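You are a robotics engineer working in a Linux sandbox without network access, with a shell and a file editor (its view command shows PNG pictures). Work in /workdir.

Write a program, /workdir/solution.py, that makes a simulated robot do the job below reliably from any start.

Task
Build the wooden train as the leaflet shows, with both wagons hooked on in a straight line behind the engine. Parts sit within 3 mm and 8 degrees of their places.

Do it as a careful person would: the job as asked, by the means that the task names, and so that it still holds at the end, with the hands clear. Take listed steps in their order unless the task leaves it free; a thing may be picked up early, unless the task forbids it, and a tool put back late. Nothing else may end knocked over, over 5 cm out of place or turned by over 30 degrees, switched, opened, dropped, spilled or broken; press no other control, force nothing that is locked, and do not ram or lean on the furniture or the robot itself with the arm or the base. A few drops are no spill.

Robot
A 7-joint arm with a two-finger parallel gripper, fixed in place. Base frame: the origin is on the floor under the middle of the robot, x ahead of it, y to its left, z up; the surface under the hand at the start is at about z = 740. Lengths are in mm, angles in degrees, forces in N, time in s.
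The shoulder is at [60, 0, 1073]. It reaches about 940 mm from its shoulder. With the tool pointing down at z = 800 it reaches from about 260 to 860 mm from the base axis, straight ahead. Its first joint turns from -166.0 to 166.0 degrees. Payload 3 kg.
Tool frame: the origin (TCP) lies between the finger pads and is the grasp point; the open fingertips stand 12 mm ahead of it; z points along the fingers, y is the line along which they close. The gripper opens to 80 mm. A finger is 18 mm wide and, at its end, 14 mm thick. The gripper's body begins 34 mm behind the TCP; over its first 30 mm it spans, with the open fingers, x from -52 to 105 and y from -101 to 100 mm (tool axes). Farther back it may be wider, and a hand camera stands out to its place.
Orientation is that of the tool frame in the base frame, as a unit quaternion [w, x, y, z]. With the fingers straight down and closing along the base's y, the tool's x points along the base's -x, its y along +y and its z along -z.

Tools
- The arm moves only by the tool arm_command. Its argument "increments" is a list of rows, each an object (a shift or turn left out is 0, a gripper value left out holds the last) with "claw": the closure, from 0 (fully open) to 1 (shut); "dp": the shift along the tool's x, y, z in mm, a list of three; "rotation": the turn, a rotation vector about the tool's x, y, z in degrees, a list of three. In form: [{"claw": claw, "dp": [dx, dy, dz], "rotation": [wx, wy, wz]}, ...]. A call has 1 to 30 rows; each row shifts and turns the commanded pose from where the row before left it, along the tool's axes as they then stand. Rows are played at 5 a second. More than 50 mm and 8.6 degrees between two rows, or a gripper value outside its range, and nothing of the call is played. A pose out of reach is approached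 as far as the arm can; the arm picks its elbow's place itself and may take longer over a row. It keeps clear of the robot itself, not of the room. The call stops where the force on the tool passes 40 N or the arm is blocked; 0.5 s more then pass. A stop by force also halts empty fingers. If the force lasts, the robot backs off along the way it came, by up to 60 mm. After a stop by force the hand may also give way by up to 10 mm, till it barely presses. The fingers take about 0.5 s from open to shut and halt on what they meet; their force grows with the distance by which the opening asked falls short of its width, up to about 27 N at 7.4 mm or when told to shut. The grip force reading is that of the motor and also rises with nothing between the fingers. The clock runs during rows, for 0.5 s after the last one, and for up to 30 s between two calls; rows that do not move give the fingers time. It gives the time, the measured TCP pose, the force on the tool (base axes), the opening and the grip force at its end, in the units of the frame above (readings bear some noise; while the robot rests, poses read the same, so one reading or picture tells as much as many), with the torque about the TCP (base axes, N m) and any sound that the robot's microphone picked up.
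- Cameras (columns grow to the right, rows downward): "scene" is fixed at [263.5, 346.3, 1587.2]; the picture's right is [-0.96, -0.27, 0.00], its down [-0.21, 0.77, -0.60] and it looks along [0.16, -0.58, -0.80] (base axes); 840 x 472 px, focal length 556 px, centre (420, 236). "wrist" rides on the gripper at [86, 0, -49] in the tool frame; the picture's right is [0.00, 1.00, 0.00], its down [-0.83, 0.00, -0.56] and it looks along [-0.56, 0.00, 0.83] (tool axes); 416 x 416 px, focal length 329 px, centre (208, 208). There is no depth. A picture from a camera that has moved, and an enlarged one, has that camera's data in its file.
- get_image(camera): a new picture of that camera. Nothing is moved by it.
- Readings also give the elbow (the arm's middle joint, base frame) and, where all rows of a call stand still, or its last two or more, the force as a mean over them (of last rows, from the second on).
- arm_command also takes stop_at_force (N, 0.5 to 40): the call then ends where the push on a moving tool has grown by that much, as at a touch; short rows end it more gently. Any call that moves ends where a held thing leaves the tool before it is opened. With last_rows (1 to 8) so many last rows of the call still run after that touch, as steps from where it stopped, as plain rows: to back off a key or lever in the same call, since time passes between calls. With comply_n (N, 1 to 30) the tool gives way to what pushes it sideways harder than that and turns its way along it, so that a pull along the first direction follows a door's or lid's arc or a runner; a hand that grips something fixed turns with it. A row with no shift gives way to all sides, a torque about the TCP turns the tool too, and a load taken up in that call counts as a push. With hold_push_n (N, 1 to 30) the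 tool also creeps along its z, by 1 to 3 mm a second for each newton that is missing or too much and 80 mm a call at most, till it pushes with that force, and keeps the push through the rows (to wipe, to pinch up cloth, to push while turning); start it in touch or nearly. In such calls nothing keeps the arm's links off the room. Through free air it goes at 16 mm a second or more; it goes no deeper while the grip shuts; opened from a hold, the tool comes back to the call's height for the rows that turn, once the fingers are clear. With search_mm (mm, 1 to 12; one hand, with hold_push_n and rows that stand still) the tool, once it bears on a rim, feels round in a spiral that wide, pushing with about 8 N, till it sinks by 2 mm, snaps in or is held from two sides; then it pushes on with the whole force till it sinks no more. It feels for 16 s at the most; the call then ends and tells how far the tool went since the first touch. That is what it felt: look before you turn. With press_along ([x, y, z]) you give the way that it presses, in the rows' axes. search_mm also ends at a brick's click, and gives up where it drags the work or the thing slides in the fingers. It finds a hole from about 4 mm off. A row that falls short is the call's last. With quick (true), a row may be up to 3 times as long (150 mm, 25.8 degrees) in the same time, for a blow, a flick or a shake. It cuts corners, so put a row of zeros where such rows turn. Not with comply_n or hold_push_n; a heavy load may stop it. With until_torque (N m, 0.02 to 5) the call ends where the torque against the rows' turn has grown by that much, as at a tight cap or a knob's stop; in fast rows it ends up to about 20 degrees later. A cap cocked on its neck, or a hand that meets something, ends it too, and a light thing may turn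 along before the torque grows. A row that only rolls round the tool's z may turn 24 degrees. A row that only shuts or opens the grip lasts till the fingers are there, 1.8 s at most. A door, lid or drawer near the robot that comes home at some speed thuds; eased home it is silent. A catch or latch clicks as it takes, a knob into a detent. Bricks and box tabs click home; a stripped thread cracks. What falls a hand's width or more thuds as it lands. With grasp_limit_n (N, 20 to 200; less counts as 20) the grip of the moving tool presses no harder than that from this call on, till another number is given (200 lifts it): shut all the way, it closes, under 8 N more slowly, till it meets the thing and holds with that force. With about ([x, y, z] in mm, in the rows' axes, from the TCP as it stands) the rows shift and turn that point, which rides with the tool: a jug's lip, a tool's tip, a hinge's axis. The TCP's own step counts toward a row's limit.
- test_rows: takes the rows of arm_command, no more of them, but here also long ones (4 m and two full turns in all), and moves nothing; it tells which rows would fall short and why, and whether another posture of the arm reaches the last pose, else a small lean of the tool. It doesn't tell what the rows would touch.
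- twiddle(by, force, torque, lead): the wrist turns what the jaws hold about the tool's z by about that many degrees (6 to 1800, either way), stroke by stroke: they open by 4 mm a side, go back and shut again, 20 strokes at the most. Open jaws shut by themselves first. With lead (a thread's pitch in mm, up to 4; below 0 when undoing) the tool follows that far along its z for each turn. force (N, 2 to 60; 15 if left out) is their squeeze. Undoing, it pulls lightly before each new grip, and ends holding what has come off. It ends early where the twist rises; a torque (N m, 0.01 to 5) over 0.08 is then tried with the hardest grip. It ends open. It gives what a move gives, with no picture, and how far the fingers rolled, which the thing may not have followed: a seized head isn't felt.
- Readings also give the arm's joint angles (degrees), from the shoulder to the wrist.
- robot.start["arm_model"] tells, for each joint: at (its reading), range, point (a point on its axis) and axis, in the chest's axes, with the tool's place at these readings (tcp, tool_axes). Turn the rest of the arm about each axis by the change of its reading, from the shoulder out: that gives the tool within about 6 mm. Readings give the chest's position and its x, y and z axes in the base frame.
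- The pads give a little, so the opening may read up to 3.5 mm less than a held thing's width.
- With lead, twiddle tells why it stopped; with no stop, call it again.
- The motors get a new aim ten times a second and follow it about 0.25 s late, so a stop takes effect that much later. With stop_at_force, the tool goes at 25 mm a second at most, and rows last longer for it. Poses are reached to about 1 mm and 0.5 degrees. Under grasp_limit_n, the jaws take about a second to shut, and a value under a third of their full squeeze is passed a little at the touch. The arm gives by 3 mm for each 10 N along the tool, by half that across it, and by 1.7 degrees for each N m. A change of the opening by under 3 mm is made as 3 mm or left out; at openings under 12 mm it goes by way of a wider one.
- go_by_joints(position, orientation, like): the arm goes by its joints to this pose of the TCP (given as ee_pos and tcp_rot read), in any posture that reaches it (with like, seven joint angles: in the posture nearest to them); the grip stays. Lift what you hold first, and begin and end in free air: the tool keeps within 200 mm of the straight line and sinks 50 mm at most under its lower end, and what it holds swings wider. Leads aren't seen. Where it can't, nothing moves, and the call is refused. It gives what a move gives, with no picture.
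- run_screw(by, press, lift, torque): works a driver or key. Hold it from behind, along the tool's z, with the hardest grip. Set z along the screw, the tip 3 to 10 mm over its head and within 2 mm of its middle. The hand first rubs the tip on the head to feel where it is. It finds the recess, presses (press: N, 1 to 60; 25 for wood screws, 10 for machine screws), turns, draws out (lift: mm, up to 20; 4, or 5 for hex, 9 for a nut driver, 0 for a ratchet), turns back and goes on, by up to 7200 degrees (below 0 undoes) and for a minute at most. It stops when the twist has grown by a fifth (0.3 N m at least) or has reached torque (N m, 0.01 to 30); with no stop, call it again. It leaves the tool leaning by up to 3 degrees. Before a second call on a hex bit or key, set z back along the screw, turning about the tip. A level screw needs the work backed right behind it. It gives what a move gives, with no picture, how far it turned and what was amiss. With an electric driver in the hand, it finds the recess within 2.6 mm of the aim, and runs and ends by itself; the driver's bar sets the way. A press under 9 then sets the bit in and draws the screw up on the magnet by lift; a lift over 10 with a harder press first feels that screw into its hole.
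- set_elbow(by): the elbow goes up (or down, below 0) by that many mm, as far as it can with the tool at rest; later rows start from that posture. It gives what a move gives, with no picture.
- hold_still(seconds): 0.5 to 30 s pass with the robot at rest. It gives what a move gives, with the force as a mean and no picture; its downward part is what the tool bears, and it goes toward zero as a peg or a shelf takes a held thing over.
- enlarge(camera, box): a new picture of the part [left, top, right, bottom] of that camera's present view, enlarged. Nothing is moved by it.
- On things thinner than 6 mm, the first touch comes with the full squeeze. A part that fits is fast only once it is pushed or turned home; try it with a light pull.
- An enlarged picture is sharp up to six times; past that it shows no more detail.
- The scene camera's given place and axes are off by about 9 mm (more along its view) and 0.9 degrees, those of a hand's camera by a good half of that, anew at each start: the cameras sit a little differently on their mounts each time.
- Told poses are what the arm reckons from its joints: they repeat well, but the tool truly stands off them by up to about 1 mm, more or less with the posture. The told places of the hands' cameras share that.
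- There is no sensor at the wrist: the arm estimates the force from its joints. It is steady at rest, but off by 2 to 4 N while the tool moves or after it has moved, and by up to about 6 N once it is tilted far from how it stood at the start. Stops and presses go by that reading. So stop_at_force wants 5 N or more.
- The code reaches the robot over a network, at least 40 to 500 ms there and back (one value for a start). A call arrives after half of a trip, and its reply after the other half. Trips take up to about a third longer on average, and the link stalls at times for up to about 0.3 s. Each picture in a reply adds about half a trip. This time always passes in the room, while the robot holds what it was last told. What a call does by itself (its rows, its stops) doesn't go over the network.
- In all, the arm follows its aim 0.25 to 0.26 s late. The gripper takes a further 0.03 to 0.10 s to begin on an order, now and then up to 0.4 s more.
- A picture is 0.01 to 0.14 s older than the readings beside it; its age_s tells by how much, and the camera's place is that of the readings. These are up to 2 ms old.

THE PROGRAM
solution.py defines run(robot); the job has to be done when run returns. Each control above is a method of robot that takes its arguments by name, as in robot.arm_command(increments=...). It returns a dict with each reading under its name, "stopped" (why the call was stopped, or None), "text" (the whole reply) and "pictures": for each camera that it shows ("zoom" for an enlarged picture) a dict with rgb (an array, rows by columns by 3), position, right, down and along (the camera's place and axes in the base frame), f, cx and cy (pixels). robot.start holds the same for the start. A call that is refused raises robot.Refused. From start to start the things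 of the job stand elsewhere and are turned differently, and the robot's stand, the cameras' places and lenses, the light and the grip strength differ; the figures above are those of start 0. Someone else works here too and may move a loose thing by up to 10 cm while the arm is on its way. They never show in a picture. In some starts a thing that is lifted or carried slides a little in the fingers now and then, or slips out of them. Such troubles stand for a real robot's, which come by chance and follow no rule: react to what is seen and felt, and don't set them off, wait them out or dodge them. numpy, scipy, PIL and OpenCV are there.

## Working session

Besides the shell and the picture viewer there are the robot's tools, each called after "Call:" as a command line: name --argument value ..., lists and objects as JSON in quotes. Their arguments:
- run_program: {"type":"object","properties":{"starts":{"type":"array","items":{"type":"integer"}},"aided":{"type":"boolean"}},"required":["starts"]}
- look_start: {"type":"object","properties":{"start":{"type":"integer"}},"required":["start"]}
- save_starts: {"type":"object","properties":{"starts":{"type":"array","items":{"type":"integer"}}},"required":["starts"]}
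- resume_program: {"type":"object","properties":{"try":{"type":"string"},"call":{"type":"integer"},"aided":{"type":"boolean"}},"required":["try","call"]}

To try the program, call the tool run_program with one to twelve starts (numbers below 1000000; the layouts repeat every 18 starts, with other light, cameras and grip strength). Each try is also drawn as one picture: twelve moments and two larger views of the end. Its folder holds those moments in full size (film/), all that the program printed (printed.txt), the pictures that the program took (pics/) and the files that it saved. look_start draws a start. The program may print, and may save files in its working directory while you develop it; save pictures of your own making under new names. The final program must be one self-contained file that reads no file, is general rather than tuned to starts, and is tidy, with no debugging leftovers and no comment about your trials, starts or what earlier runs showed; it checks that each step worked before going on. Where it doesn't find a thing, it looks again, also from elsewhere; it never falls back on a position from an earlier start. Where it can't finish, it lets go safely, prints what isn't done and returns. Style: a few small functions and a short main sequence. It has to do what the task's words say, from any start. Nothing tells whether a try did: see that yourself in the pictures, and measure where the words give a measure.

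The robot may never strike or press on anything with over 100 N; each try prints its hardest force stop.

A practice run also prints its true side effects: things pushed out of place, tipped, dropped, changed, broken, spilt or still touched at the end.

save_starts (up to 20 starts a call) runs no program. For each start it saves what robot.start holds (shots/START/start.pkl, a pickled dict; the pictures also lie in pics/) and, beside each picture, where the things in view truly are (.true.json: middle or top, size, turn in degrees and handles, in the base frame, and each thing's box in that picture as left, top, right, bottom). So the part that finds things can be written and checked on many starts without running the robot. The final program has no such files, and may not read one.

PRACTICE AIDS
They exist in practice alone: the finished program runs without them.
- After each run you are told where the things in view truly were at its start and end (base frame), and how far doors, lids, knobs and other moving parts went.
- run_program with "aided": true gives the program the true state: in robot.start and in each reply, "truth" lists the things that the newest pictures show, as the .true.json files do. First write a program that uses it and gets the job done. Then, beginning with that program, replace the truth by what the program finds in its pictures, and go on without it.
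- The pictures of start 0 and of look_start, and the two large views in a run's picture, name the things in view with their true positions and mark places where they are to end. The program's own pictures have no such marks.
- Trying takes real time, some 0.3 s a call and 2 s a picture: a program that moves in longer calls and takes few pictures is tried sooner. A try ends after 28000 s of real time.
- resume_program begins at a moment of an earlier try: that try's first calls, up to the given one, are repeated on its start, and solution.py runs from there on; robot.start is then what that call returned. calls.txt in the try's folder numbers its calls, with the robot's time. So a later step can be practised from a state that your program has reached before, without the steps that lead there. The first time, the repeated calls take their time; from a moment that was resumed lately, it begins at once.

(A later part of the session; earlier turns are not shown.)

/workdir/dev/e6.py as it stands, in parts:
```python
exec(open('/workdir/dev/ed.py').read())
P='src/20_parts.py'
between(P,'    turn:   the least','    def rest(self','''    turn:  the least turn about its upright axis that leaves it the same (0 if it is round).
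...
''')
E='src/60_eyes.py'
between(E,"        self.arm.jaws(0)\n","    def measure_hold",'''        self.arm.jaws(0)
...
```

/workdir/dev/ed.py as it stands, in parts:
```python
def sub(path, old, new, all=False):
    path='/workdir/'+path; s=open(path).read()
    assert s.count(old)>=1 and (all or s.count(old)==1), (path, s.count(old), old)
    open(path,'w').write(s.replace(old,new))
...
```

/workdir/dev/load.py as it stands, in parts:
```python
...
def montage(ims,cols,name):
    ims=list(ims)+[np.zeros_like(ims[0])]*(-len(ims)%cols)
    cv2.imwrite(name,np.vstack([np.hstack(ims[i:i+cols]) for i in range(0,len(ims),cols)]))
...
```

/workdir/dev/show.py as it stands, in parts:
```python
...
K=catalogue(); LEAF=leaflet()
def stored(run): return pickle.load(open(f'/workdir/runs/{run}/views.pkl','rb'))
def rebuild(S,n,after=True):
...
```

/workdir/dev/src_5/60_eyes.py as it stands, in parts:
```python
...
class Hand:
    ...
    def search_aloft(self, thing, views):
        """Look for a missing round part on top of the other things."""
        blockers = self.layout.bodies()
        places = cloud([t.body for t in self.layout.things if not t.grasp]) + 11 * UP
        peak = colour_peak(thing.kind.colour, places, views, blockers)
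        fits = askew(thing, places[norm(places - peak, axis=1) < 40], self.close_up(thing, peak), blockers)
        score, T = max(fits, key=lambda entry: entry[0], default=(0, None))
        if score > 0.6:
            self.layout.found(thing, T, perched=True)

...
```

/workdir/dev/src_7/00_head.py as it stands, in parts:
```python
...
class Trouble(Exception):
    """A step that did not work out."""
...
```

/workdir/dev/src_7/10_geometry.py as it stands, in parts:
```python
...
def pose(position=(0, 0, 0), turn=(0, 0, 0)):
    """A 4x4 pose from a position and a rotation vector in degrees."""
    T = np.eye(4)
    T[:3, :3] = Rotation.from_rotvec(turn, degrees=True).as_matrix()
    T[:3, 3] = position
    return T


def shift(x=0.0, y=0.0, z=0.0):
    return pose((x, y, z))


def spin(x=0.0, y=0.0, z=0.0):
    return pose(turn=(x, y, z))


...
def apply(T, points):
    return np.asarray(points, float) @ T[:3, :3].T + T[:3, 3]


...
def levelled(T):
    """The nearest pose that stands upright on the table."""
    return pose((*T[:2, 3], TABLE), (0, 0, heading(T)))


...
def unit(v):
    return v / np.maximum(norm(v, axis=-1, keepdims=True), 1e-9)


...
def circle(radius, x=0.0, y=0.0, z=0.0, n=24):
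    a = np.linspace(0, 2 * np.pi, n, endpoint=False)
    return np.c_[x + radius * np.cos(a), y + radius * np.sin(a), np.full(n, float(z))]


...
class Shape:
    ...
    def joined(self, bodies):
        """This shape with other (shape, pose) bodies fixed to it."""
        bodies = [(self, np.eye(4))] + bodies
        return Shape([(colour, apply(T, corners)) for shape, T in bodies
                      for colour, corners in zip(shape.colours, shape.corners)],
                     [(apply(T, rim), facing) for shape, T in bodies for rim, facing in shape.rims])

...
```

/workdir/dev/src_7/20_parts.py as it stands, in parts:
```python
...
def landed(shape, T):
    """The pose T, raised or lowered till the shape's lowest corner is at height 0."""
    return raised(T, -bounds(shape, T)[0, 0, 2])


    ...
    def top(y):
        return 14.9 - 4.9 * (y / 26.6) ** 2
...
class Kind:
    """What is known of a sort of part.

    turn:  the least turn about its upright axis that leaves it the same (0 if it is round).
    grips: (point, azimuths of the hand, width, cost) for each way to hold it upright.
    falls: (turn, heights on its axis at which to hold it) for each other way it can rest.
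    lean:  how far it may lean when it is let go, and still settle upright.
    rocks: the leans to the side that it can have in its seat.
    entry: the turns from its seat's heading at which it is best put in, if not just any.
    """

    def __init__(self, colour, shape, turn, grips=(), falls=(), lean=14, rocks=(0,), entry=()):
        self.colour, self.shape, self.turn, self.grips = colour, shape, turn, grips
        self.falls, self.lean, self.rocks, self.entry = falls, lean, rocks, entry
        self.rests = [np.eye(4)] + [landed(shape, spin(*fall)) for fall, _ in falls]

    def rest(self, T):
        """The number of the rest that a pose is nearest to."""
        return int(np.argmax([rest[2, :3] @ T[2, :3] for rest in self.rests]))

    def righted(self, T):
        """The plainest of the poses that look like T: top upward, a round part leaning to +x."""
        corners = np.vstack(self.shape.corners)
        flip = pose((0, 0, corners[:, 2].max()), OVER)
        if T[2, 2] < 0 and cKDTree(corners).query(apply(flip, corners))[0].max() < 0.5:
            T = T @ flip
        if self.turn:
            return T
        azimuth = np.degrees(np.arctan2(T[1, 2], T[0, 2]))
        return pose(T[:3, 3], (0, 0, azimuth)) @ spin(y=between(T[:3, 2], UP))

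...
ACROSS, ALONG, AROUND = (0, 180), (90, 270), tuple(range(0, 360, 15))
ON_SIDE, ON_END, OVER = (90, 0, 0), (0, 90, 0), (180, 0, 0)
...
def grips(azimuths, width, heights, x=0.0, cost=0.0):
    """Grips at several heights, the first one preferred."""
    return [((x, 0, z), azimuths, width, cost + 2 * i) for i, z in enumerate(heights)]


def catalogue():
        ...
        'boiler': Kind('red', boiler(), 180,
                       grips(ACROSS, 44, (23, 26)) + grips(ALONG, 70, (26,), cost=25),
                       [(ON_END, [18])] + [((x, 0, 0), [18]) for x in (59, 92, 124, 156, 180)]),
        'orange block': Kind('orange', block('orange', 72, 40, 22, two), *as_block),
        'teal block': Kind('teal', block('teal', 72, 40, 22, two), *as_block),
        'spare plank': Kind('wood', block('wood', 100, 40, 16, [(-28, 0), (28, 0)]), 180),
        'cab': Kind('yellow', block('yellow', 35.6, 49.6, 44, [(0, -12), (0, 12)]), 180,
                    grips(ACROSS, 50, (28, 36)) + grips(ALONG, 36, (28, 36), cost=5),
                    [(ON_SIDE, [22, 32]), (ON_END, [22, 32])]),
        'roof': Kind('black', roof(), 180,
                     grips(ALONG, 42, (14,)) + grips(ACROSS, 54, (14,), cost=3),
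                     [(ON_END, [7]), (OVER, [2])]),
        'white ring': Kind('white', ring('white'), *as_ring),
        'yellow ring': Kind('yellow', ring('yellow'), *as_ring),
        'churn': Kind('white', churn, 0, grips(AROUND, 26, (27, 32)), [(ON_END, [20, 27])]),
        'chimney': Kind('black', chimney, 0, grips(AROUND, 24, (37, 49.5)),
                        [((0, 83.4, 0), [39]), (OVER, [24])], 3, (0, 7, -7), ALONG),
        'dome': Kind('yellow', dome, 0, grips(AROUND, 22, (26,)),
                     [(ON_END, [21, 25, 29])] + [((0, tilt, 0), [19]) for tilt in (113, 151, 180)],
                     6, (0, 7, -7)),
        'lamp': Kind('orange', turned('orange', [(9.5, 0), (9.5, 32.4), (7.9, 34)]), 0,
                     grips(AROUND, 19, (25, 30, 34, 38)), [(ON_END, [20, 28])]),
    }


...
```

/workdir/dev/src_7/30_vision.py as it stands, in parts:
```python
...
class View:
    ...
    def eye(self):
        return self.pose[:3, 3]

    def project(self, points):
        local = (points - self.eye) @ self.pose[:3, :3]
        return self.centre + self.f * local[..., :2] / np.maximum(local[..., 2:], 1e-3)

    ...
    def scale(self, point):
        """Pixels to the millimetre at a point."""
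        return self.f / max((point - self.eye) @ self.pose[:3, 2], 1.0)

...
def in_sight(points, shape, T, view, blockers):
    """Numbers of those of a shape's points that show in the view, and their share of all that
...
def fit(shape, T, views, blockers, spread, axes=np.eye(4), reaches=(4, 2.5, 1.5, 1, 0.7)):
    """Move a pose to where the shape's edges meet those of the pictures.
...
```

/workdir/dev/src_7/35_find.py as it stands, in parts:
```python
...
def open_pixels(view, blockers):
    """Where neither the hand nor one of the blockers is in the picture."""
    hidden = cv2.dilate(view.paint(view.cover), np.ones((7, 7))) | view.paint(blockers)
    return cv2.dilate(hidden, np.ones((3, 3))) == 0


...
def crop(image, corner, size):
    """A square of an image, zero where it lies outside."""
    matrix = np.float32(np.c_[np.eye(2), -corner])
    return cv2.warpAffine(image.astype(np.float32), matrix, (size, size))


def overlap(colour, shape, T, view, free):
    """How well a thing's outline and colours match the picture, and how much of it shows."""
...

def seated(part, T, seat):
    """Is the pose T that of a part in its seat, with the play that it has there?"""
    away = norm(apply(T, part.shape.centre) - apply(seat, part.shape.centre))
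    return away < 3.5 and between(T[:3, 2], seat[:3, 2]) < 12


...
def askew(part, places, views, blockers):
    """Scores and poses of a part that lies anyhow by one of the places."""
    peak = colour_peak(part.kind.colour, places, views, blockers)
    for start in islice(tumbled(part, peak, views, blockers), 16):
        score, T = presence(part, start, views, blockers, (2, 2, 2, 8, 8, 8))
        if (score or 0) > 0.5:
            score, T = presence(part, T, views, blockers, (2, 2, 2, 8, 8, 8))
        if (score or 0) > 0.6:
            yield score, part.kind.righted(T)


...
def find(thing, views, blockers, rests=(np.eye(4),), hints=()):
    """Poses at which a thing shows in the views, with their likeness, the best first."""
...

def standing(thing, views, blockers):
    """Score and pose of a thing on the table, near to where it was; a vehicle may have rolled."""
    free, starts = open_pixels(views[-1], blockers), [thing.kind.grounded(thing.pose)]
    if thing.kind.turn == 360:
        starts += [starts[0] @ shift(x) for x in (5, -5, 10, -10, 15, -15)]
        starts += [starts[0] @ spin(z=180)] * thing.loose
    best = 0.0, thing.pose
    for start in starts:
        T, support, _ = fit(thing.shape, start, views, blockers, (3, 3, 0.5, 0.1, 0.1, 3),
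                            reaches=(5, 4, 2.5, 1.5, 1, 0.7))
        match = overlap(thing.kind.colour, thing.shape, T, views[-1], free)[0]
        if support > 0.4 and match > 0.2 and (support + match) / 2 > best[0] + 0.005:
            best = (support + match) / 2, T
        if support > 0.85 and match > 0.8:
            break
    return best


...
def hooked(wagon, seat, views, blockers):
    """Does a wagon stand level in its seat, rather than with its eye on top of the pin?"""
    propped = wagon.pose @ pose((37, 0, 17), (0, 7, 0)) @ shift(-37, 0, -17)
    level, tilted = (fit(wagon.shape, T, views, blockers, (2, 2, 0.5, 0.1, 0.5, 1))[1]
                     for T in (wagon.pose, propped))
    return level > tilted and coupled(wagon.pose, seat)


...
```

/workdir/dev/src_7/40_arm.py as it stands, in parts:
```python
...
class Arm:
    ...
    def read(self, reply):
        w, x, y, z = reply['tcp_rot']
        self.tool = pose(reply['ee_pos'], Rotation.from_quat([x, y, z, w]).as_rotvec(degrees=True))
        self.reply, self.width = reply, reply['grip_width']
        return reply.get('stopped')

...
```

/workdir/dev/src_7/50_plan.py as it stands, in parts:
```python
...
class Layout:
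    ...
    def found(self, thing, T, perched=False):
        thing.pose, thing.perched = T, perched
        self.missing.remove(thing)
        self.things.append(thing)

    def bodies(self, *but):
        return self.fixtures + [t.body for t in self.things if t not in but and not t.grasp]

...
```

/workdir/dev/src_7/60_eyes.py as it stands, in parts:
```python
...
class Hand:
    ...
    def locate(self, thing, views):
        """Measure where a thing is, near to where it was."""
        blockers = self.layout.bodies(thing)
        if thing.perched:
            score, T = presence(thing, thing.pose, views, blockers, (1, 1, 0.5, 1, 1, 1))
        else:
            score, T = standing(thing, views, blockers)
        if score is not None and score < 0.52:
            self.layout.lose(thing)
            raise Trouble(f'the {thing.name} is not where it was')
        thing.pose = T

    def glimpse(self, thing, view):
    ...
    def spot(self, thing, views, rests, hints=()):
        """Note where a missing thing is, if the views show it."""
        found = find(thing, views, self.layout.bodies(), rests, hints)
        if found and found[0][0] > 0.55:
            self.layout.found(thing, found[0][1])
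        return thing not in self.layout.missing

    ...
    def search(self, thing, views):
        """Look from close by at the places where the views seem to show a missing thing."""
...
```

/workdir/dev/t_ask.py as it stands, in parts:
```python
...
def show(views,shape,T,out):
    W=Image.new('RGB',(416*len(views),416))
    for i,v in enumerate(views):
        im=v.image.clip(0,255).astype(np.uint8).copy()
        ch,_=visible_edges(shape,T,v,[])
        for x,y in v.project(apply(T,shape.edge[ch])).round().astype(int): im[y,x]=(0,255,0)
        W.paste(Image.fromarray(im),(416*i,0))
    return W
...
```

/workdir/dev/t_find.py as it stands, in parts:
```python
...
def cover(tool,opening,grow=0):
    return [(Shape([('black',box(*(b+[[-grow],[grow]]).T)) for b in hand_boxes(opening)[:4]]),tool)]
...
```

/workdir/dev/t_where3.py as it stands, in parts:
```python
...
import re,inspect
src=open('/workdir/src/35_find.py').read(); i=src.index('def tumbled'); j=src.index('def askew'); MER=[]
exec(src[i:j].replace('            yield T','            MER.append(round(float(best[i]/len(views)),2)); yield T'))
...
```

View /workdir/dev/a.png

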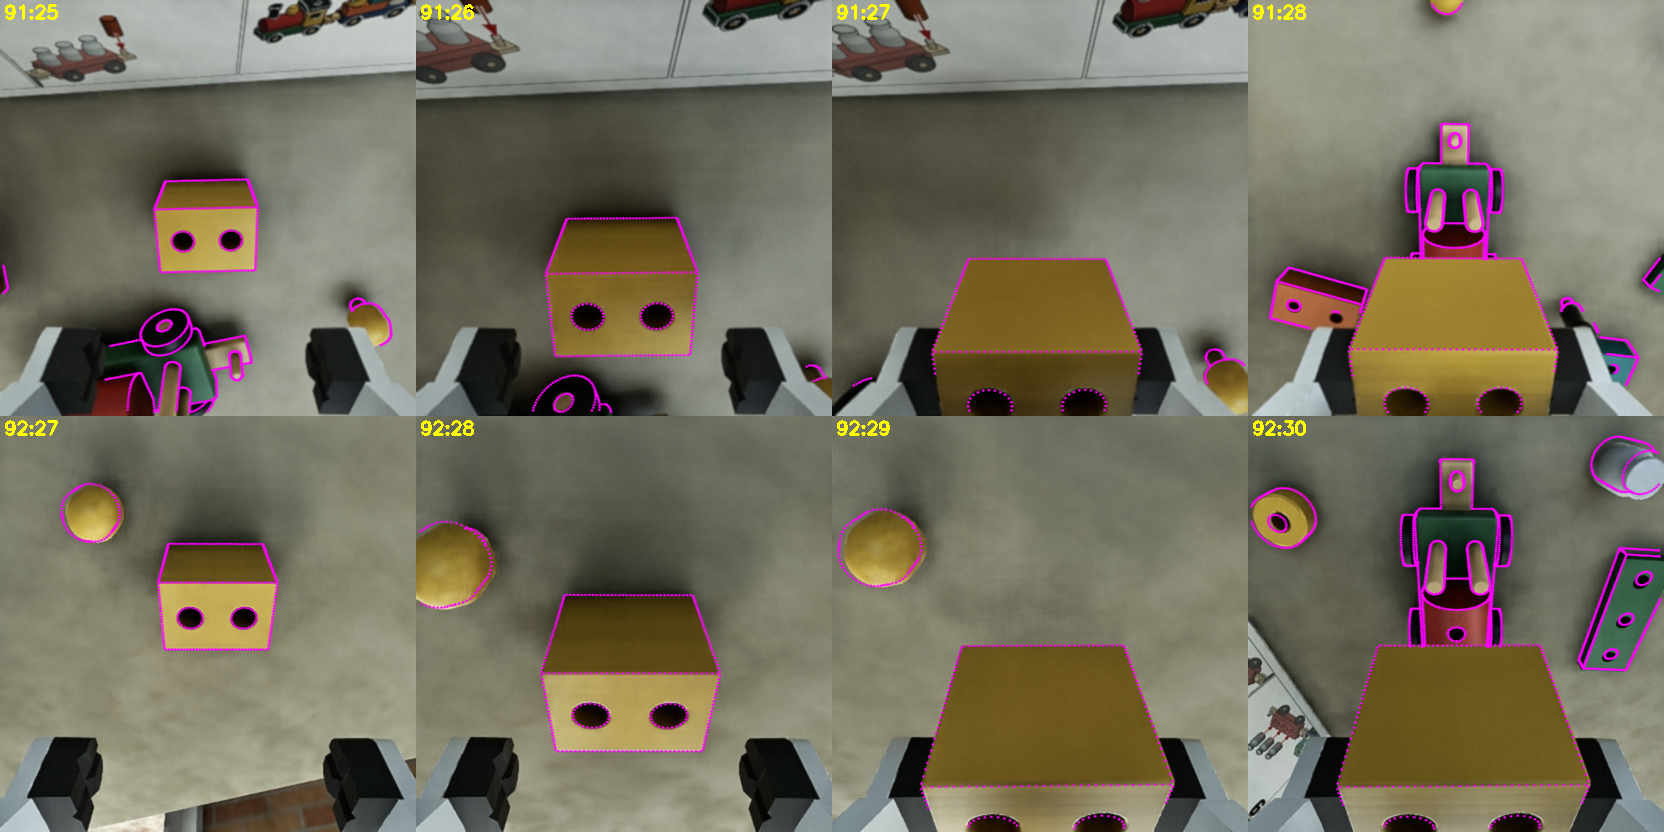

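```bash
cd /workdir && cat > /tmp/rect.py <<'EOF'
__name__='x'; exec(open('/workdir/dev/show.py').read())
ims=[]
def rect(v,T,f,us,ws):
    U,W=np.meshgrid(us,ws); P=apply(T,np.stack(f(U,W),-1).reshape(-1,3)); px=v.project(P).reshape(*U.shape,2).astype(np.float32)
    return cv2.remap(v.image,px,None,cv2.INTER_LINEAR).astype(np.uint8)
for run,ns in (('083_start91',(69,70,71,79,80)),('083_start92',range(60,75))):
  S=stored(run)
  for n in ns:
    v,B,H,e=rebuild(S,n)
    for sh,T in B:
        if sh is K['cab'].shape and T[2,3]>760:
            for side in (-1,1):
                c=side*T[:3,1]@unit(v.eye-apply(T,(0,side*24.8,22)))
                if c>0.45 and len(ims)<5:
                    im=rect(v,T,lambda U,W:(U,np.full_like(U,side*24.8),W),np.arange(-25,25,1/6),np.arange(50,0,-1/6)); ims.append(im)
                    g=im.mean(2); col=g[:,130:170].mean(1); dark=np.flatnonzero((col<0.5*np.median(col[200:280]))&(np.arange(300)>50)); 
                    row=g[dark.mean().astype(int)-10:dark.mean().astype(int)+10].mean(0); d2=np.flatnonzero((row<0.5*np.median(col[200:280]))&(abs(np.arange(300)-150)<90))
                    print(run,n,round(c,2),'z',50-dark.max()/6,50-dark.min()/6,'x',d2.min()/6-25,d2.max()/6-25)
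S=stored('083_start90')
for n in (165,166,167,190,191):
    v,B,H,e=rebuild(S,n); T=[T for sh,T in B+([H] if H else []) if sh is K['lamp'].shape][0]
    ims.append(rect(v,T,lambda U,W:(U,W,np.full_like(U,34)),np.arange(-15,15,.1),np.arange(-15,15,.1)))
montage(ims,5,'/workdir/dev/a.png')
EOF
timeout 200 python /tmp/rect.py
```

```text
083_start91 69 0.49 z 0.1666666666666643 36.833333333333336 x -9.666666666666666 9.166666666666664
083_start91 70 0.49 z 0.1666666666666643 41.5 x -8.833333333333332 10.333333333333336
083_start91 79 0.49 z 0.1666666666666643 41.5 x -9.0 10.333333333333336
083_start91 80 0.48 z 0.1666666666666643 37.333333333333336 x -9.666666666666666 9.0/tmp/rect.py:17: RuntimeWarning: Mean of empty slice.
  row=g[dark.mean().astype(int)-10:dark.mean().astype(int)+10].mean(0); d2=np.flatnonzero((row<0.5*np.median(col[200:280]))&(abs(np.arange(300)-150)<90))
numpy/_core/_methods.py:144: RuntimeWarning: invalid value encountered in scalar divide
  ret = ret.dtype.type(ret / rcount)
/tmp/rect.py:17: RuntimeWarning: invalid value encountered in cast
  row=g[dark.mean().astype(int)-10:dark.mean().astype(int)+10].mean(0); d2=np.flatnonzero((row<0.5*np.median(col[200:280]))&(abs(np.arange(300)-150)<90))
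/tmp/rect.py:17: RuntimeWarning: overflow encountered in scalar subtract
  row=g[dark.mean().astype(int)-10:dark.mean().astype(int)+10].mean(0); d2=np.flatnonzero((row<0.5*np.median(col[200:280]))&(abs(np.arange(300)-150)<90))
numpy/_core/_methods.py:136: RuntimeWarning: invalid value encountered in divide
  ret = um.true_divide(
Traceback (most recent call last):
  File "/tmp/rect.py", line 18, in <module>
    print(run,n,round(c,2),'z',50-dark.max()/6,50-dark.min()/6,'x',d2.min()/6-25,d2.max()/6-25)
                                  ~~~~~~~~^^
ValueError: zero-size array to reduction operation maximum which has no identity
```

View /workdir/dev/a.png

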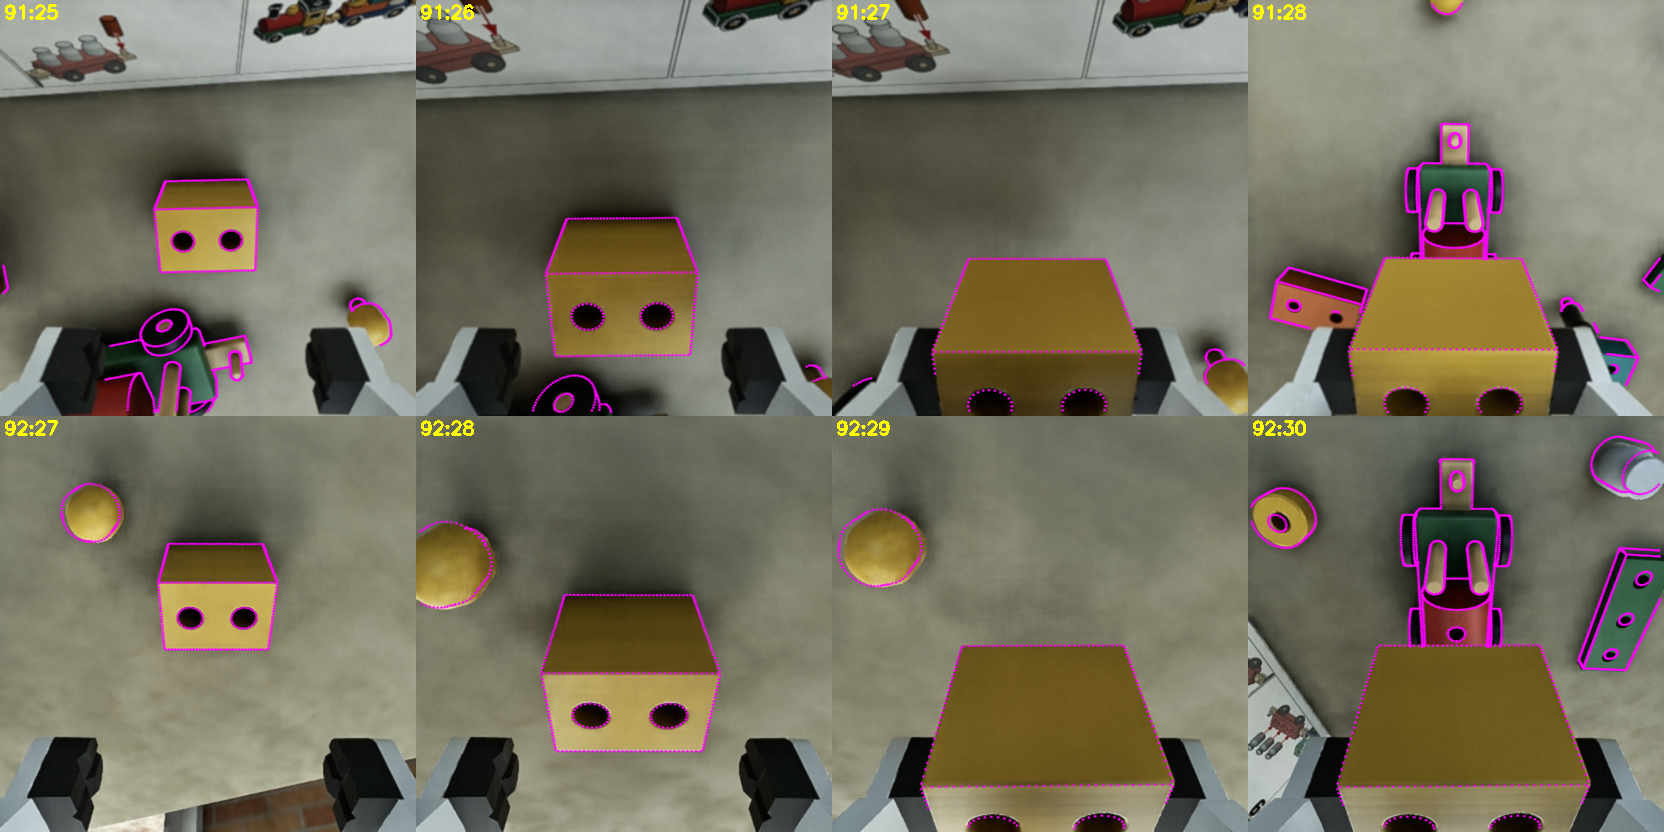

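```bash
cd /workdir && sed -i '/g=im.mean(2)/d;/row=g\[/d;/print(run,n,round/d' /tmp/rect.py && sed -i 's/^montage/for im in ims:\n    for k in range(0,300,30): im[k,:8]=255; im[:8,k]=255\nmontage/' /tmp/rect.py && timeout 200 python /tmp/rect.py
```

```text
(no output)
```

View /workdir/dev/a.png

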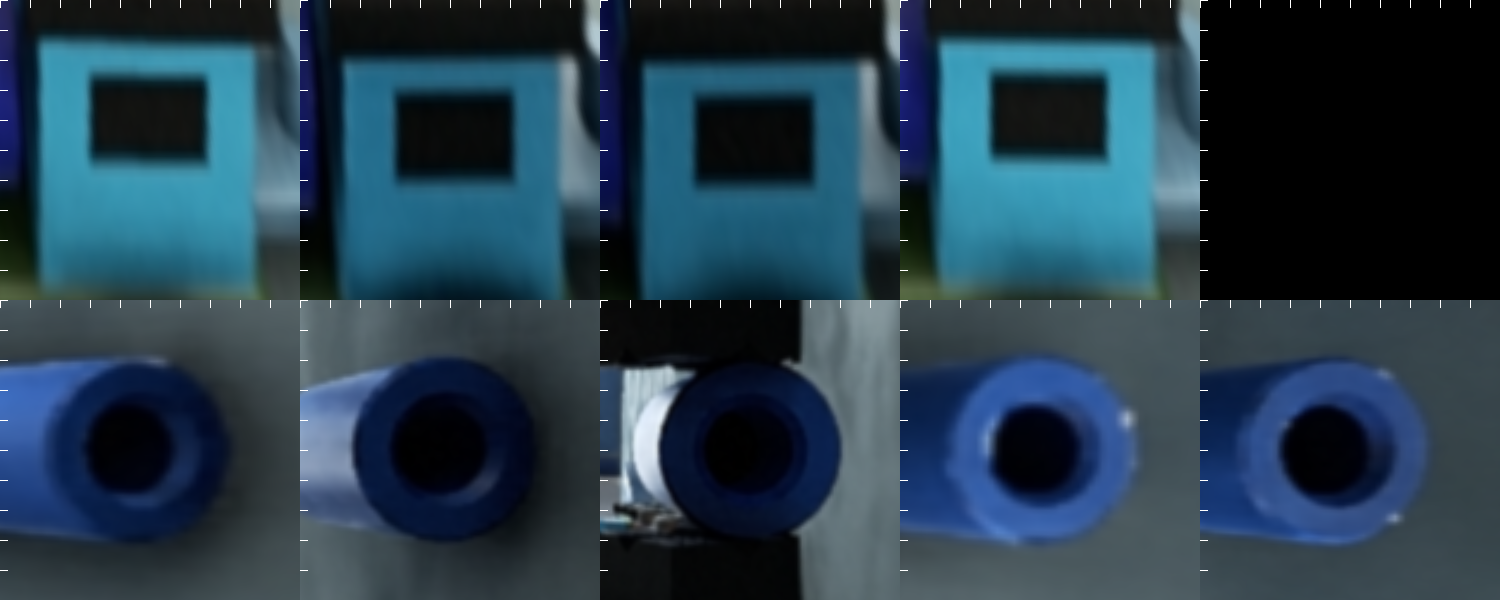

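```bash
cd /workdir && cat > /tmp/e.py <<'EOF'
exec(open('/workdir/dev/ed.py').read())
P='src/20_parts.py'
sub(P,'''    entry: the turns from its seat's heading at which it is best put in, if not just any.
    """

    def __init__(self, colour, shape, turn, grips=(), falls=(), lean=14, rocks=(0,), entry=()):
        self.colour, self.shape, self.turn, self.grips = colour, shape, turn, grips
        self.falls, self.lean, self.rocks, self.entry = falls, lean, rocks, entry
        self.rests = [np.eye(4)] + [landed(shape, spin(*fall)) for fall, _ in falls]
''','''    entry: the turns from its seat's heading at which it is best put in, if not just any.
    marks: (point, normal, way to the paint beside it) of dark spots that tell its foot from its top.
    """

    def __init__(self, colour, shape, turn, grips=(), falls=(), lean=14, rocks=(0,), entry=(),
                 marks=()):
        self.colour, self.shape, self.turn, self.grips = colour, shape, turn, grips
        self.falls, self.lean, self.rocks, self.entry, self.marks = falls, lean, rocks, entry, marks
        self.rests = [np.eye(4)] + [landed(shape, spin(*fall)) for fall, _ in falls]
''')
sub(P,'''    def righted(self, T):
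        """The plainest of the poses that look like T: top upward, a round part leaning to +x."""
        corners = np.vstack(self.shape.corners)
        flip = pose((0, 0, corners[:, 2].max()), OVER)
        if T[2, 2] < 0 and cKDTree(corners).query(apply(flip, corners))[0].max() < 0.5:
            T = T @ flip
''','''    def flipped(self, T):
        """The pose T with foot and top changed over."""
        poses = [T @ landed(self.shape, spin(*turn)) for turn in (OVER, (0, 180, 0))]
        return max(poses, key=lambda P: self.rests[self.rest(P)][2, :3] @ P[2, :3])

    def righted(self, T):
        """The plainest of the poses that look like T: top upward, a round part leaning to +x."""
        corners, flip = np.vstack(self.shape.corners), self.flipped(np.eye(4))
        if T[2, 2] < 0 and cKDTree(corners).query(apply(flip, corners))[0].max() < 0.5:
            T = T @ flip
''')
sub(P,'''                    [(ON_SIDE, [22, 32]), (ON_END, [22, 32])]),''','''                    [(ON_SIDE, [22, 32]), (ON_END, [22, 32]), (OVER, [12, 20])],
                    marks=[((0, side * 24.8, 30), (0, side, 0), (14, 0, 0)) for side in (-1, 1)]),''')
sub(P,'''        'churn': Kind('white', churn, 0, grips(AROUND, 26, (27, 32)), [(ON_END, [20, 27])]),''',
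'''        'churn': Kind('white', churn, 0, grips(AROUND, 26, (27, 32)),
                      [(ON_END, [20, 27]), (OVER, [15, 22])]),''')
sub(P,'''                     grips(AROUND, 19, (25, 30, 34, 38)), [(ON_END, [20, 28])]),''',
'''                     grips(AROUND, 19, (25, 30, 34, 38)), [(ON_END, [20, 28]), (OVER, [8, 15])],
                     marks=[((0, 0, 0), (0, 0, -1), (0, 7.3, 0))]),''')
P='src/35_find.py'
sub(P,'''def seated(part, T, seat):''','''def right_way_up(kind, T, views, blockers, trust):
    """The pose T or its flipped form, whichever has the dark marks where the views show them.

    If they show neither end, T is kept where the trust in it is above 0.
    """
    votes, other = trust / 100, kind.flipped(T)
    for (sign, P), (point, normal, aside), view in product(((1, T), (-1, other)), kind.marks, views):
        points = point + np.outer((0, -1, 1), aside)
        facing = unit(apply(inv(P), view.eye) - point) @ normal
        if facing > 0.3 and len(in_sight(points, kind.shape, P, view, blockers)[0]) == 3:
            columns, rows = view.project(apply(P, points)).round().astype(int).T
            middle, *sides = view.image[rows, columns, 0] + 8
            dark = middle < 0.65 * min(sides)
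            votes += (sign if dark else -sign) * facing * view.scale(P[:3, 3])
    return other if kind.marks and votes < 0 else T


def seated(part, T, seat):''')
sub(P,'''            yield score, part.kind.righted(T)''','''            yield score, right_way_up(part.kind, part.kind.righted(T), views, blockers, 1)''')
sub(P,'''def standing(thing, views, blockers):''','''def propped(T):
    """The pose of a wagon that stands at T, but with its eye on top of a pin."""
    return T @ pose((37, 0, 17), (0, 7, 0)) @ shift(-37, 0, -17)


def standing(thing, views, blockers):''')
sub(P,'''    propped = wagon.pose @ pose((37, 0, 17), (0, 7, 0)) @ shift(-37, 0, -17)
''','')
sub(P,'''for T in (wagon.pose, propped))''','''for T in (wagon.pose, propped(wagon.pose)))''')
P='src/60_eyes.py'
sub(P,'''            raise Trouble(f'the {thing.name} is not where it was')
        thing.pose = T
''','''            raise Trouble(f'the {thing.name} is not where it was')
        thing.pose = right_way_up(thing.kind, T, views, blockers, 1)
''')
sub(P,'''        found = find(thing, views, self.layout.bodies(), rests, hints)
        if found and found[0][0] > 0.55:
            self.layout.found(thing, found[0][1])
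''','''        blockers = self.layout.bodies()
        for score, T in find(thing, views, blockers, rests, hints)[:1]:
            if score > 0.55:
                self.layout.found(thing, right_way_up(thing.kind, T, views, blockers, T[2, 2]))
''')
EOF
python /tmp/e.py && cat dev/load.py | head -20 && cat > /tmp/t.py <<'EOF'
__name__='x'; exec(open('/workdir/dev/show.py').read())
import glob,collections
S=stored('083_start90')
for n in (118,119,120,121,122,123,124,125,158,159,164,165,166,183,184,187,188,189,190,191):
    v,B,H,e=rebuild(S,n); Ts=[T for sh,T in B if sh is K['lamp'].shape] or [T for sh,T in rebuild(S,125 if n<150 else 190)[1] if sh is K['lamp'].shape]
    T=Ts[0]; O=[b for b in B if b[0] is not K['lamp'].shape]
    print(n,[right_way_up(K['lamp'],T,[v],O,t) is T for t in (1,-1)],end='; ')
print()
for run in ('083_start90','083_start91','083_start92','083_start93'):
    S=stored(run); c=collections.Counter()
    for n in range(1,min(len(S),117 if run[-2:]=='90' else 200)):
        if S[n]['tint'] is None: continue
        v,B,H,e=rebuild(S,n)
        if H: v.cover.append(H)
        for name in ('lamp','cab'):
            for sh,T in B:
                if sh is K[name].shape:
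                    r=[right_way_up(K[name],T,[v],[b for b in B if b[0] is not sh],t) is T for t in (1,-1)]
                    c[name,sum(r)]+=1
                    if not any(r): print(run,n,name,round(v.scale(T[:3,3]),2))
    print(run,dict(c))
EOF
timeout 400 python /tmp/t.py
```

```text
import glob,pickle,json,time,sys,os
for f in sorted(glob.glob('/workdir/src/*.py')): exec(compile(open(f).read(),f,'exec'))
NAMES={'toy engine':'engine','red boiler block':'boiler','black chimney':'chimney','yellow steam dome':'dome','yellow cab block':'cab','black cab roof':'roof','goods wagon':'goods wagon','orange long block':'orange block','white round block':'white ring','teal long block':'teal block','yellow round block':'yellow ring','green plank':'plank','milk wagon':'milk wagon','toy milk churn':'churn','orange tail lamp':'lamp'}
def true_pose(t): return pose((*t['centre'][:2],740),(0,0,t['yaw']))@shift({'toy engine':-14.5}.get(t['name'],0))
def overlay(view,bodies,k=1,blockers=True):
    im=cv2.resize(view.image[...,::-1].astype('u1'),None,fx=k,fy=k,interpolation=cv2.INTER_CUBIC)
    for i,(sh,T) in enumerate(bodies):
        ch,_=visible_edges(sh,T,view,[b for j,b in enumerate(bodies) if j!=i and blockers])
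        for p in view.project(apply(T,sh.edge[ch])): cv2.circle(im,tuple(((p+0.5)*k*16-8).astype(int)),10,(255,0,255),-1,cv2.LINE_AA,4)
    return im
def montage(ims,cols,name):
    ims=list(ims)+[np.zeros_like(ims[0])]*(-len(ims)%cols)
    cv2.imwrite(name,np.vstack([np.hstack(ims[i:i+cols]) for i in range(0,len(ims),cols)]))
PAL=np.array([(128,128,128),(0,0,255),(0,128,255),(100,170,220),(0,255,255),(0,200,0),(200,200,0),(255,0,0),(255,255,255),(0,0,0)],'f4')
def show_colours(v):
    c=v.colours.copy(); c[3]*=0.9; c[0]*=0.9
    k=c.argmax(0); m=c.max(0)[...,None]
    return (PAL[k]*m+(1-m)*np.array([160,60,160])).astype('u1')
def survey_data(n): return pickle.load(open(f'/workdir/runs/008_start{n}/data.pkl','rb'))
def draw_layout(L,extra=(),S=0.6,tools=()):
118 [True, True]; 119 [True, False]; 120 [True, True]; 121 [True, False]; 122 [True, False]; 123 [True, True]; 124 [True, False]; 125 [True, False]; 158 [False, False]; 159 [False, False]; 164 [False, False]; 165 [False, False]; 166 [False, False]; 183 [False, False]; 184 [False, False]; 187 [False, False]; 188 [False, False]; 189 [False, False]; 190 [False, False]; 191 [False, False]; 
083_start90 {('lamp', 1): 100, ('cab', 2): 9, ('cab', 1): 87}
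083_start91 {('lamp', 1): 146, ('cab', 1): 147, ('cab', 2): 21, ('lamp', 2): 22}
083_start92 {('lamp', 1): 143, ('cab', 1): 144, ('cab', 2): 14, ('lamp', 2): 15}
083_start93 {('lamp', 1): 153, ('cab', 1): 136, ('cab', 2): 24, ('lamp', 2): 7}
```

```bash
cd /workdir && cat > /tmp/t.py <<'EOF'
__name__='x'; exec(open('/workdir/dev/show.py').read())
S=stored('083_start90'); k=K['lamp']; ims=[]
for n in (118,120,121,122,123,124,125,158,159,164,165,166):
    v,B,H,e=rebuild(S,n); Ts=[T for sh,T in B if sh is k.shape] or [T for sh,T in rebuild(S,125)[1] if sh is k.shape]
    T=Ts[0]
    for P in (T,k.flipped(T)):
        point,normal,aside=k.marks[0]; f=unit(apply(inv(P),v.eye)-point)@normal
        if f>0.1:
            px=v.project(apply(P,point+np.outer((0,-1,1),aside))); c,r=px.round().astype(int).T
            print(n,P is T,round(f,2),round(v.scale(P[:3,3]),2),v.image[r,c,0].round())
            im=cv2.resize(crop(v.image[...,::-1],px[0].astype(int)-30,60),None,fx=4,fy=4).astype('u1')
            for p in px: cv2.circle(im,tuple(((p-px[0].astype(int)+30.5)*4).astype(int)),2,(255,255,0),-1)
            ims.append(im)
montage(ims,6,'/workdir/dev/a.png')
EOF
timeout 400 python /tmp/t.py
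```

```text
118 False 0.83 2.09 [150. 153. 151.]
120 False 0.32 0.97 [109. 107.  90.]
121 False 0.21 0.98 [ 81.  77. 100.]
123 False 0.36 1.78 [ 93. 104.  96.]
124 False 0.13 1.73 [77. 71. 91.]
158 True 0.51 2.31 [50. 51. 48.]
159 True 0.73 3.18 [54. 52. 54.]
164 True 0.53 2.33 [104.  98. 107.]
165 False 0.69 2.45 [12. 63. 62.]
166 False 0.91 3.1 [ 3. 53. 55.]
```

View /workdir/dev/a.png

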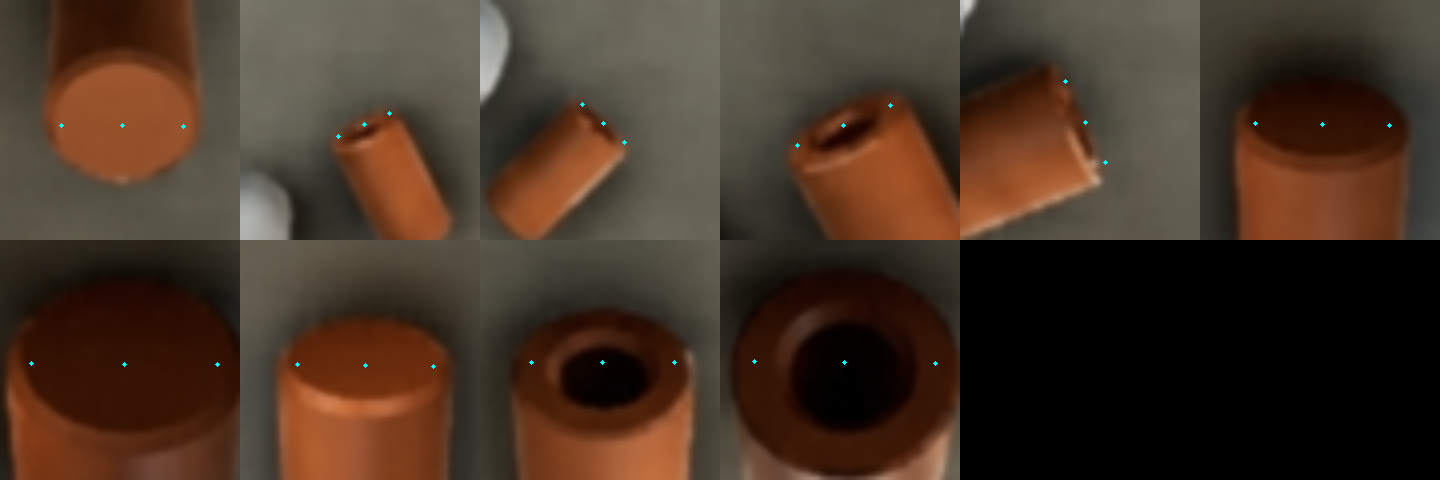

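```bash
cd /workdir && cat > /tmp/e.py <<'EOF'
exec(open('/workdir/dev/ed.py').read())
P='src/35_find.py'
sub(P,'''            columns, rows = view.project(apply(P, points)).round().astype(int).T
            middle, *sides''','''            points[0] -= 1.5 * np.array(normal)
            columns, rows = view.project(apply(P, points)).round().astype(int).T
            middle, *sides''')
EOF
python /tmp/e.py; sed -i 's/== 3:\n            points\[0\]/&/' src/35_find.py; sed -i 's/points = point + np.outer((0, -1, 1), aside)/points = point + np.outer((0.0, -1.0, 1.0), aside)/' src/35_find.py
cat > /tmp/t.py <<'EOF'
__name__='x'; exec(open('/workdir/dev/show.py').read())
import re,collections
S=stored('083_start90')
for n in (118,120,123,158,159,164,165,166,183,184,187,190):
    v,B,H,e=rebuild(S,n); Ts=[T for sh,T in B if sh is K['lamp'].shape] or [T for sh,T in rebuild(S,125 if n<150 else 190)[1] if sh is K['lamp'].shape]
    T=Ts[0]; O=[b for b in B if b[0] is not K['lamp'].shape]
    print(n,[right_way_up(K['lamp'],T,[v],O,t) is T for t in (1,-1)],end='; ')
print()
for run in ('083_start90','083_start91','083_start92','083_start93'):
    S=stored(run); out=[]
    for l in open(f'runs/{run}/log.txt'):
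        m=re.search(r'locate (\w+ wagon) v\[(.*?)\]',l) or re.search(r'TROUBLE the (milk wagon) is not where it was v(\d+)',l)
        if not m: continue
        ns=[int(x) for x in m[2].split(',')]; n=ns[-1]
        if n>=len(S): continue
        ent=[x for x in S[n-1]['things'] if x[0]==m[1]]
        if not ent: continue
        name,T,load=ent[0]
        ent2=[x for x in S[n]['things'] if x[0]==m[1]]
        if ent2 and S[n]['held']!=name: T=ent2[0][1]
        sh=K[name].shape.joined([(K[p].shape,s) for p,s in load])
        vs=[]
        for i in ns:
            v,B,H,e=rebuild(S,i)
            if H: v.cover.append(H)
            vs.append(v)
        O=[(K[a].shape.joined([(K[p].shape,s) for p,s in ld]),P) for a,P,ld in S[n-1]['things'] if a!=name and a!=S[n-1]['held']]
        free=open_pixels(vs[-1],O); r=[]
        for st in (levelled(T),propped(levelled(T))):
            Q,sup,_=fit(sh,st,vs,O,(3,3,0.5,0.1,0.1,3),reaches=(5,4,2.5,1.5,1,0.7)); r.append(round(float(sup+overlap(K[name].colour,sh,Q,vs[-1],free)[0])/2,2))
        out.append((n,*r))
    print(run,'close or propped:',[o for o in out if o[2]>o[1]-0.08],'of',len(out),flush=True)
EOF
timeout 550 python /tmp/t.py
```

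```text
118 [True, True]; 120 [True, True]; 123 [False, False]; 158 [False, False]; 159 [False, False]; 164 [False, False]; 165 [False, False]; 166 [False, False]; 183 [False, False]; 184 [False, False]; 187 [False, False]; 190 [False, False]; 
083_start90 close or propped: [(193, 0.85, 0.8), (196, 0.85, 0.78), (199, 0.85, 0.79), (218, 0.85, 0.78), (221, 0.86, 0.79), (240, 0.63, 0.72), (241, 0.65, 0.85), (242, 0.64, 0.83), (244, 0.63, 0.78), (245, 0.63, 0.83), (256, 0.6, 0.83), (265, 0.63, 0.84), (276, 0.58, 0.85), (289, 0.52, 0.81), (298, 0.66, 0.86), (324, 0.68, 0.84), (325, 0.6, 0.87), (332, 0.67, 0.83), (333, 0.59, 0.86), (340, 0.68, 0.85), (341, 0.58, 0.87), (348, 0.7, 0.88), (349, 0.63, 0.84), (356, 0.68, 0.88), (357, 0.62, 0.84), (364, 0.68, 0.85)] of 68
083_start91 close or propped: [(102, 0.81, 0.74), (116, 0.8, 0.73)] of 37
083_start92 close or propped: [(163, 0.86, 0.79), (164, 0.85, 0.78)] of 37
083_start93 close or propped: [] of 37
```

```bash
cd /workdir && cat dev/t_plan.py; cat dev/t_state.py | head -40; cat dev/resume_tail.py
```

```text
exec(open('/workdir/dev/load.py').read())
LEAF=leaflet()
def make(n):
    L=Layout(); K=L.kinds
    F=pickle.load(open(f'dev/found{n}.pkl','rb'))
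    truth=json.load(open(f'shots/{n}/pics/000_scene.true.json'))['things']
    L.things=[Thing(NAMES[t['name']],K[NAMES[t['name']]],true_pose(t)) for t in truth if t['name'] in NAMES]+[Thing('lamp',K['lamp'],F[-1]),Thing('spare plank',K['spare plank'],F[-11])]
    L.area=ConvexHull(np.vstack([cloud([t.body for t in L.things])[:,:2],apply(F[0],[(0,-210,0),(0,210,0)])[:,:2]]))
    L.fixtures.append((LEAF,F[0])); L.missing=[]
    return L
def lean(T): return np.degrees(np.arccos(np.clip(-T[2,2],-1,1)))
def play(L,until=16,verbose=False):
    out=[]
    try:
      for it in range(30 if not verbose else 6):
        if not L.todo or L.todo[0]>=until: break
        m,final=L.next_move(); t=m.thing
        if not m.grasp: raise Trouble('no way '+t.name)
        pts=cloud(L.bodies(t)); A,B=raised(m.start@m.grasp.tool,45),raised(m.goal@m.grasp.tool,60); bx=np.vstack([m.grasp.boxes,bounds(t.shape,inv(m.grasp.tool))])
        for k,(p,q,b) in enumerate(((hand_pose(polar(A[:3,3])[0],500,950),raised(A,40),m.grasp.boxes),(A,B,bx))):
            try: route(p,q,pts,b)
            except NoWay: out.append(f'NOROUTE{k} {t.name}')
        a,b=lean(m.start@m.grasp.tool),lean(m.goal@m.grasp.tool)
        if not final: out.append(f'{"PARK" if m.grasp.width else "PUSH"} {t.name} {m.cost:.0f} t{a:.0f}/{b:.0f} r{t.kind.rest(m.goal)} l{180-lean(m.goal):.0f}')
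        elif m.cost>35 or max(a,b)>1 or verbose: out.append(f'{t.name} {m.cost:.0f} t{a:.0f}/{b:.0f}')
        t.pose=t.kind.grounded(m.goal)
        if final:
            c=L.named(STEPS[L.todo[0]][1])[0]; L.attach(L.todo[0],t,c)
    except Trouble as e: out.append(f'TROUBLE {e}')
    return out
if __name__=='__main__':
  for n in map(int,sys.argv[1:]):
    t0=time.time(); L=make(n); out=play(L)
    print(n,len(L.placed),' | '.join(out),f'{time.time()-t0:.0f}s',flush=True)
# t_state.py RUN n : rebuild the layout at stored view n and plan
__name__='x'; exec(open('/workdir/dev/show.py').read()); exec(open('/workdir/dev/t_plan.py').read())
def restore(run,n):
    S=stored(run); e=S[n-1 if n>0 else n]; L=Layout(); K=L.kinds; L.things=[]; L.missing=[]
    first=next(s for s in S if len(s['things'])>=16 or s is e)
    for name,T,load in e['things']:
        t=Thing(name,K[name],T); L.things.append(t)
        if load:
            t.bear([(Thing(p,K[p],T@s),s) for p,s in load])
            for p,s in t.load:
                i=next(i for i,st in enumerate(STEPS) if st[0]==p.name and norm(s[:3,3]-st[2])<1); L.placed[i]=p; p.loose=False
    for i,nm in ((5,'goods wagon'),(11,'milk wagon')):
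        if L.named(nm) and not L.named(STEPS[i][1])[0].loose and norm(L.seat(i)[:2,3]-L.named(nm)[0].pose[:2,3])<10: L.placed[i]=L.named(nm)[0]; L.named(nm)[0].loose=False
    L.fixtures.append((LEAF,e['fix'][-1]))
    L.area=ConvexHull(np.vstack([cloud([(K[a].shape,T) for a,T,_ in first['things']])[:,:2],apply(e['fix'][-1],[(0,-210,0),(0,210,0)])[:,:2]]))
    return L

# ======== resume: restore the state of RUN at CALL
_init=Hand.__init__
def _restored(h,robot):
    def when(r,c): return float(next(l for l in open(f'/workdir/runs/{r}/calls.txt') if l.split()[0]==str(c)).split()[1])
    RUN,CALL=min(((x.split(':')[0],int(x.split(':')[1])) for x in RUNS.split(',')),key=lambda x:abs(when(*x)-robot.start['t']))
    S=_pk.load(open(f'/workdir/runs/{RUN}/views.pkl','rb')); e=[x for x in S if x['call']<=CALL][-1]
    h.arm,h.layout=Arm(robot),Layout(); _H[0]=h; L=h.layout; K=L.kinds; L.missing=[]
    h.sample=dict(S[0]['cam'],rgb=cv2.imdecode(S[0]['rgb'],1)); h.mount,h.correction,h.tint=e['mount'],e['D'],e['tint']
    h.held,h.anchor,h.unsure=None,None,False; h.middle=np.mean([polar(np.array(s['cam']['position']))[0] for s in S[:10]])
    first=next(s for s in S if len(s['things'])>=16 or s is e)
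    for name,T,load in e['things']:
        t=Thing(name,K[name],T); L.things.append(t)
        if load:
            t.bear([(Thing(p,K[p],T@s),s) for p,s in load])
            for p,s in t.load:
                i=next(i for i,st in enumerate(STEPS) if st[0]==p.name and norm(s[:3,3]-st[2])<1); L.placed[i]=p; p.loose=False
    L.missing=[Thing(n,K[n]) for n in e['missing']]
    for i,nm in ((5,'goods wagon'),(11,'milk wagon')):
        if L.named(nm) and L.named(STEPS[i][1]) and not L.named(STEPS[i][1])[0].loose and norm(L.seat(i)[:2,3]-L.named(nm)[0].pose[:2,3])<10: L.placed[i]=L.named(nm)[0]; L.named(nm)[0].loose=False
    L.fixtures.append((leaflet(5),e['fix'][-1]))
    L.area=ConvexHull(np.vstack([cloud([(K[a].shape,T) for a,T,_ in first['things']])[:,:2],apply(e['fix'][-1],[(0,-210,0),(0,210,0)])[:,:2]]))
    L.doubt(*L.named('engine')); h.arm.adrift=True; h.rise(110)
Hand.__init__=_restored
if SHORT: Layout.todo=property(lambda s:[i for i in range(int(SHORT)) if i not in s.placed])
```

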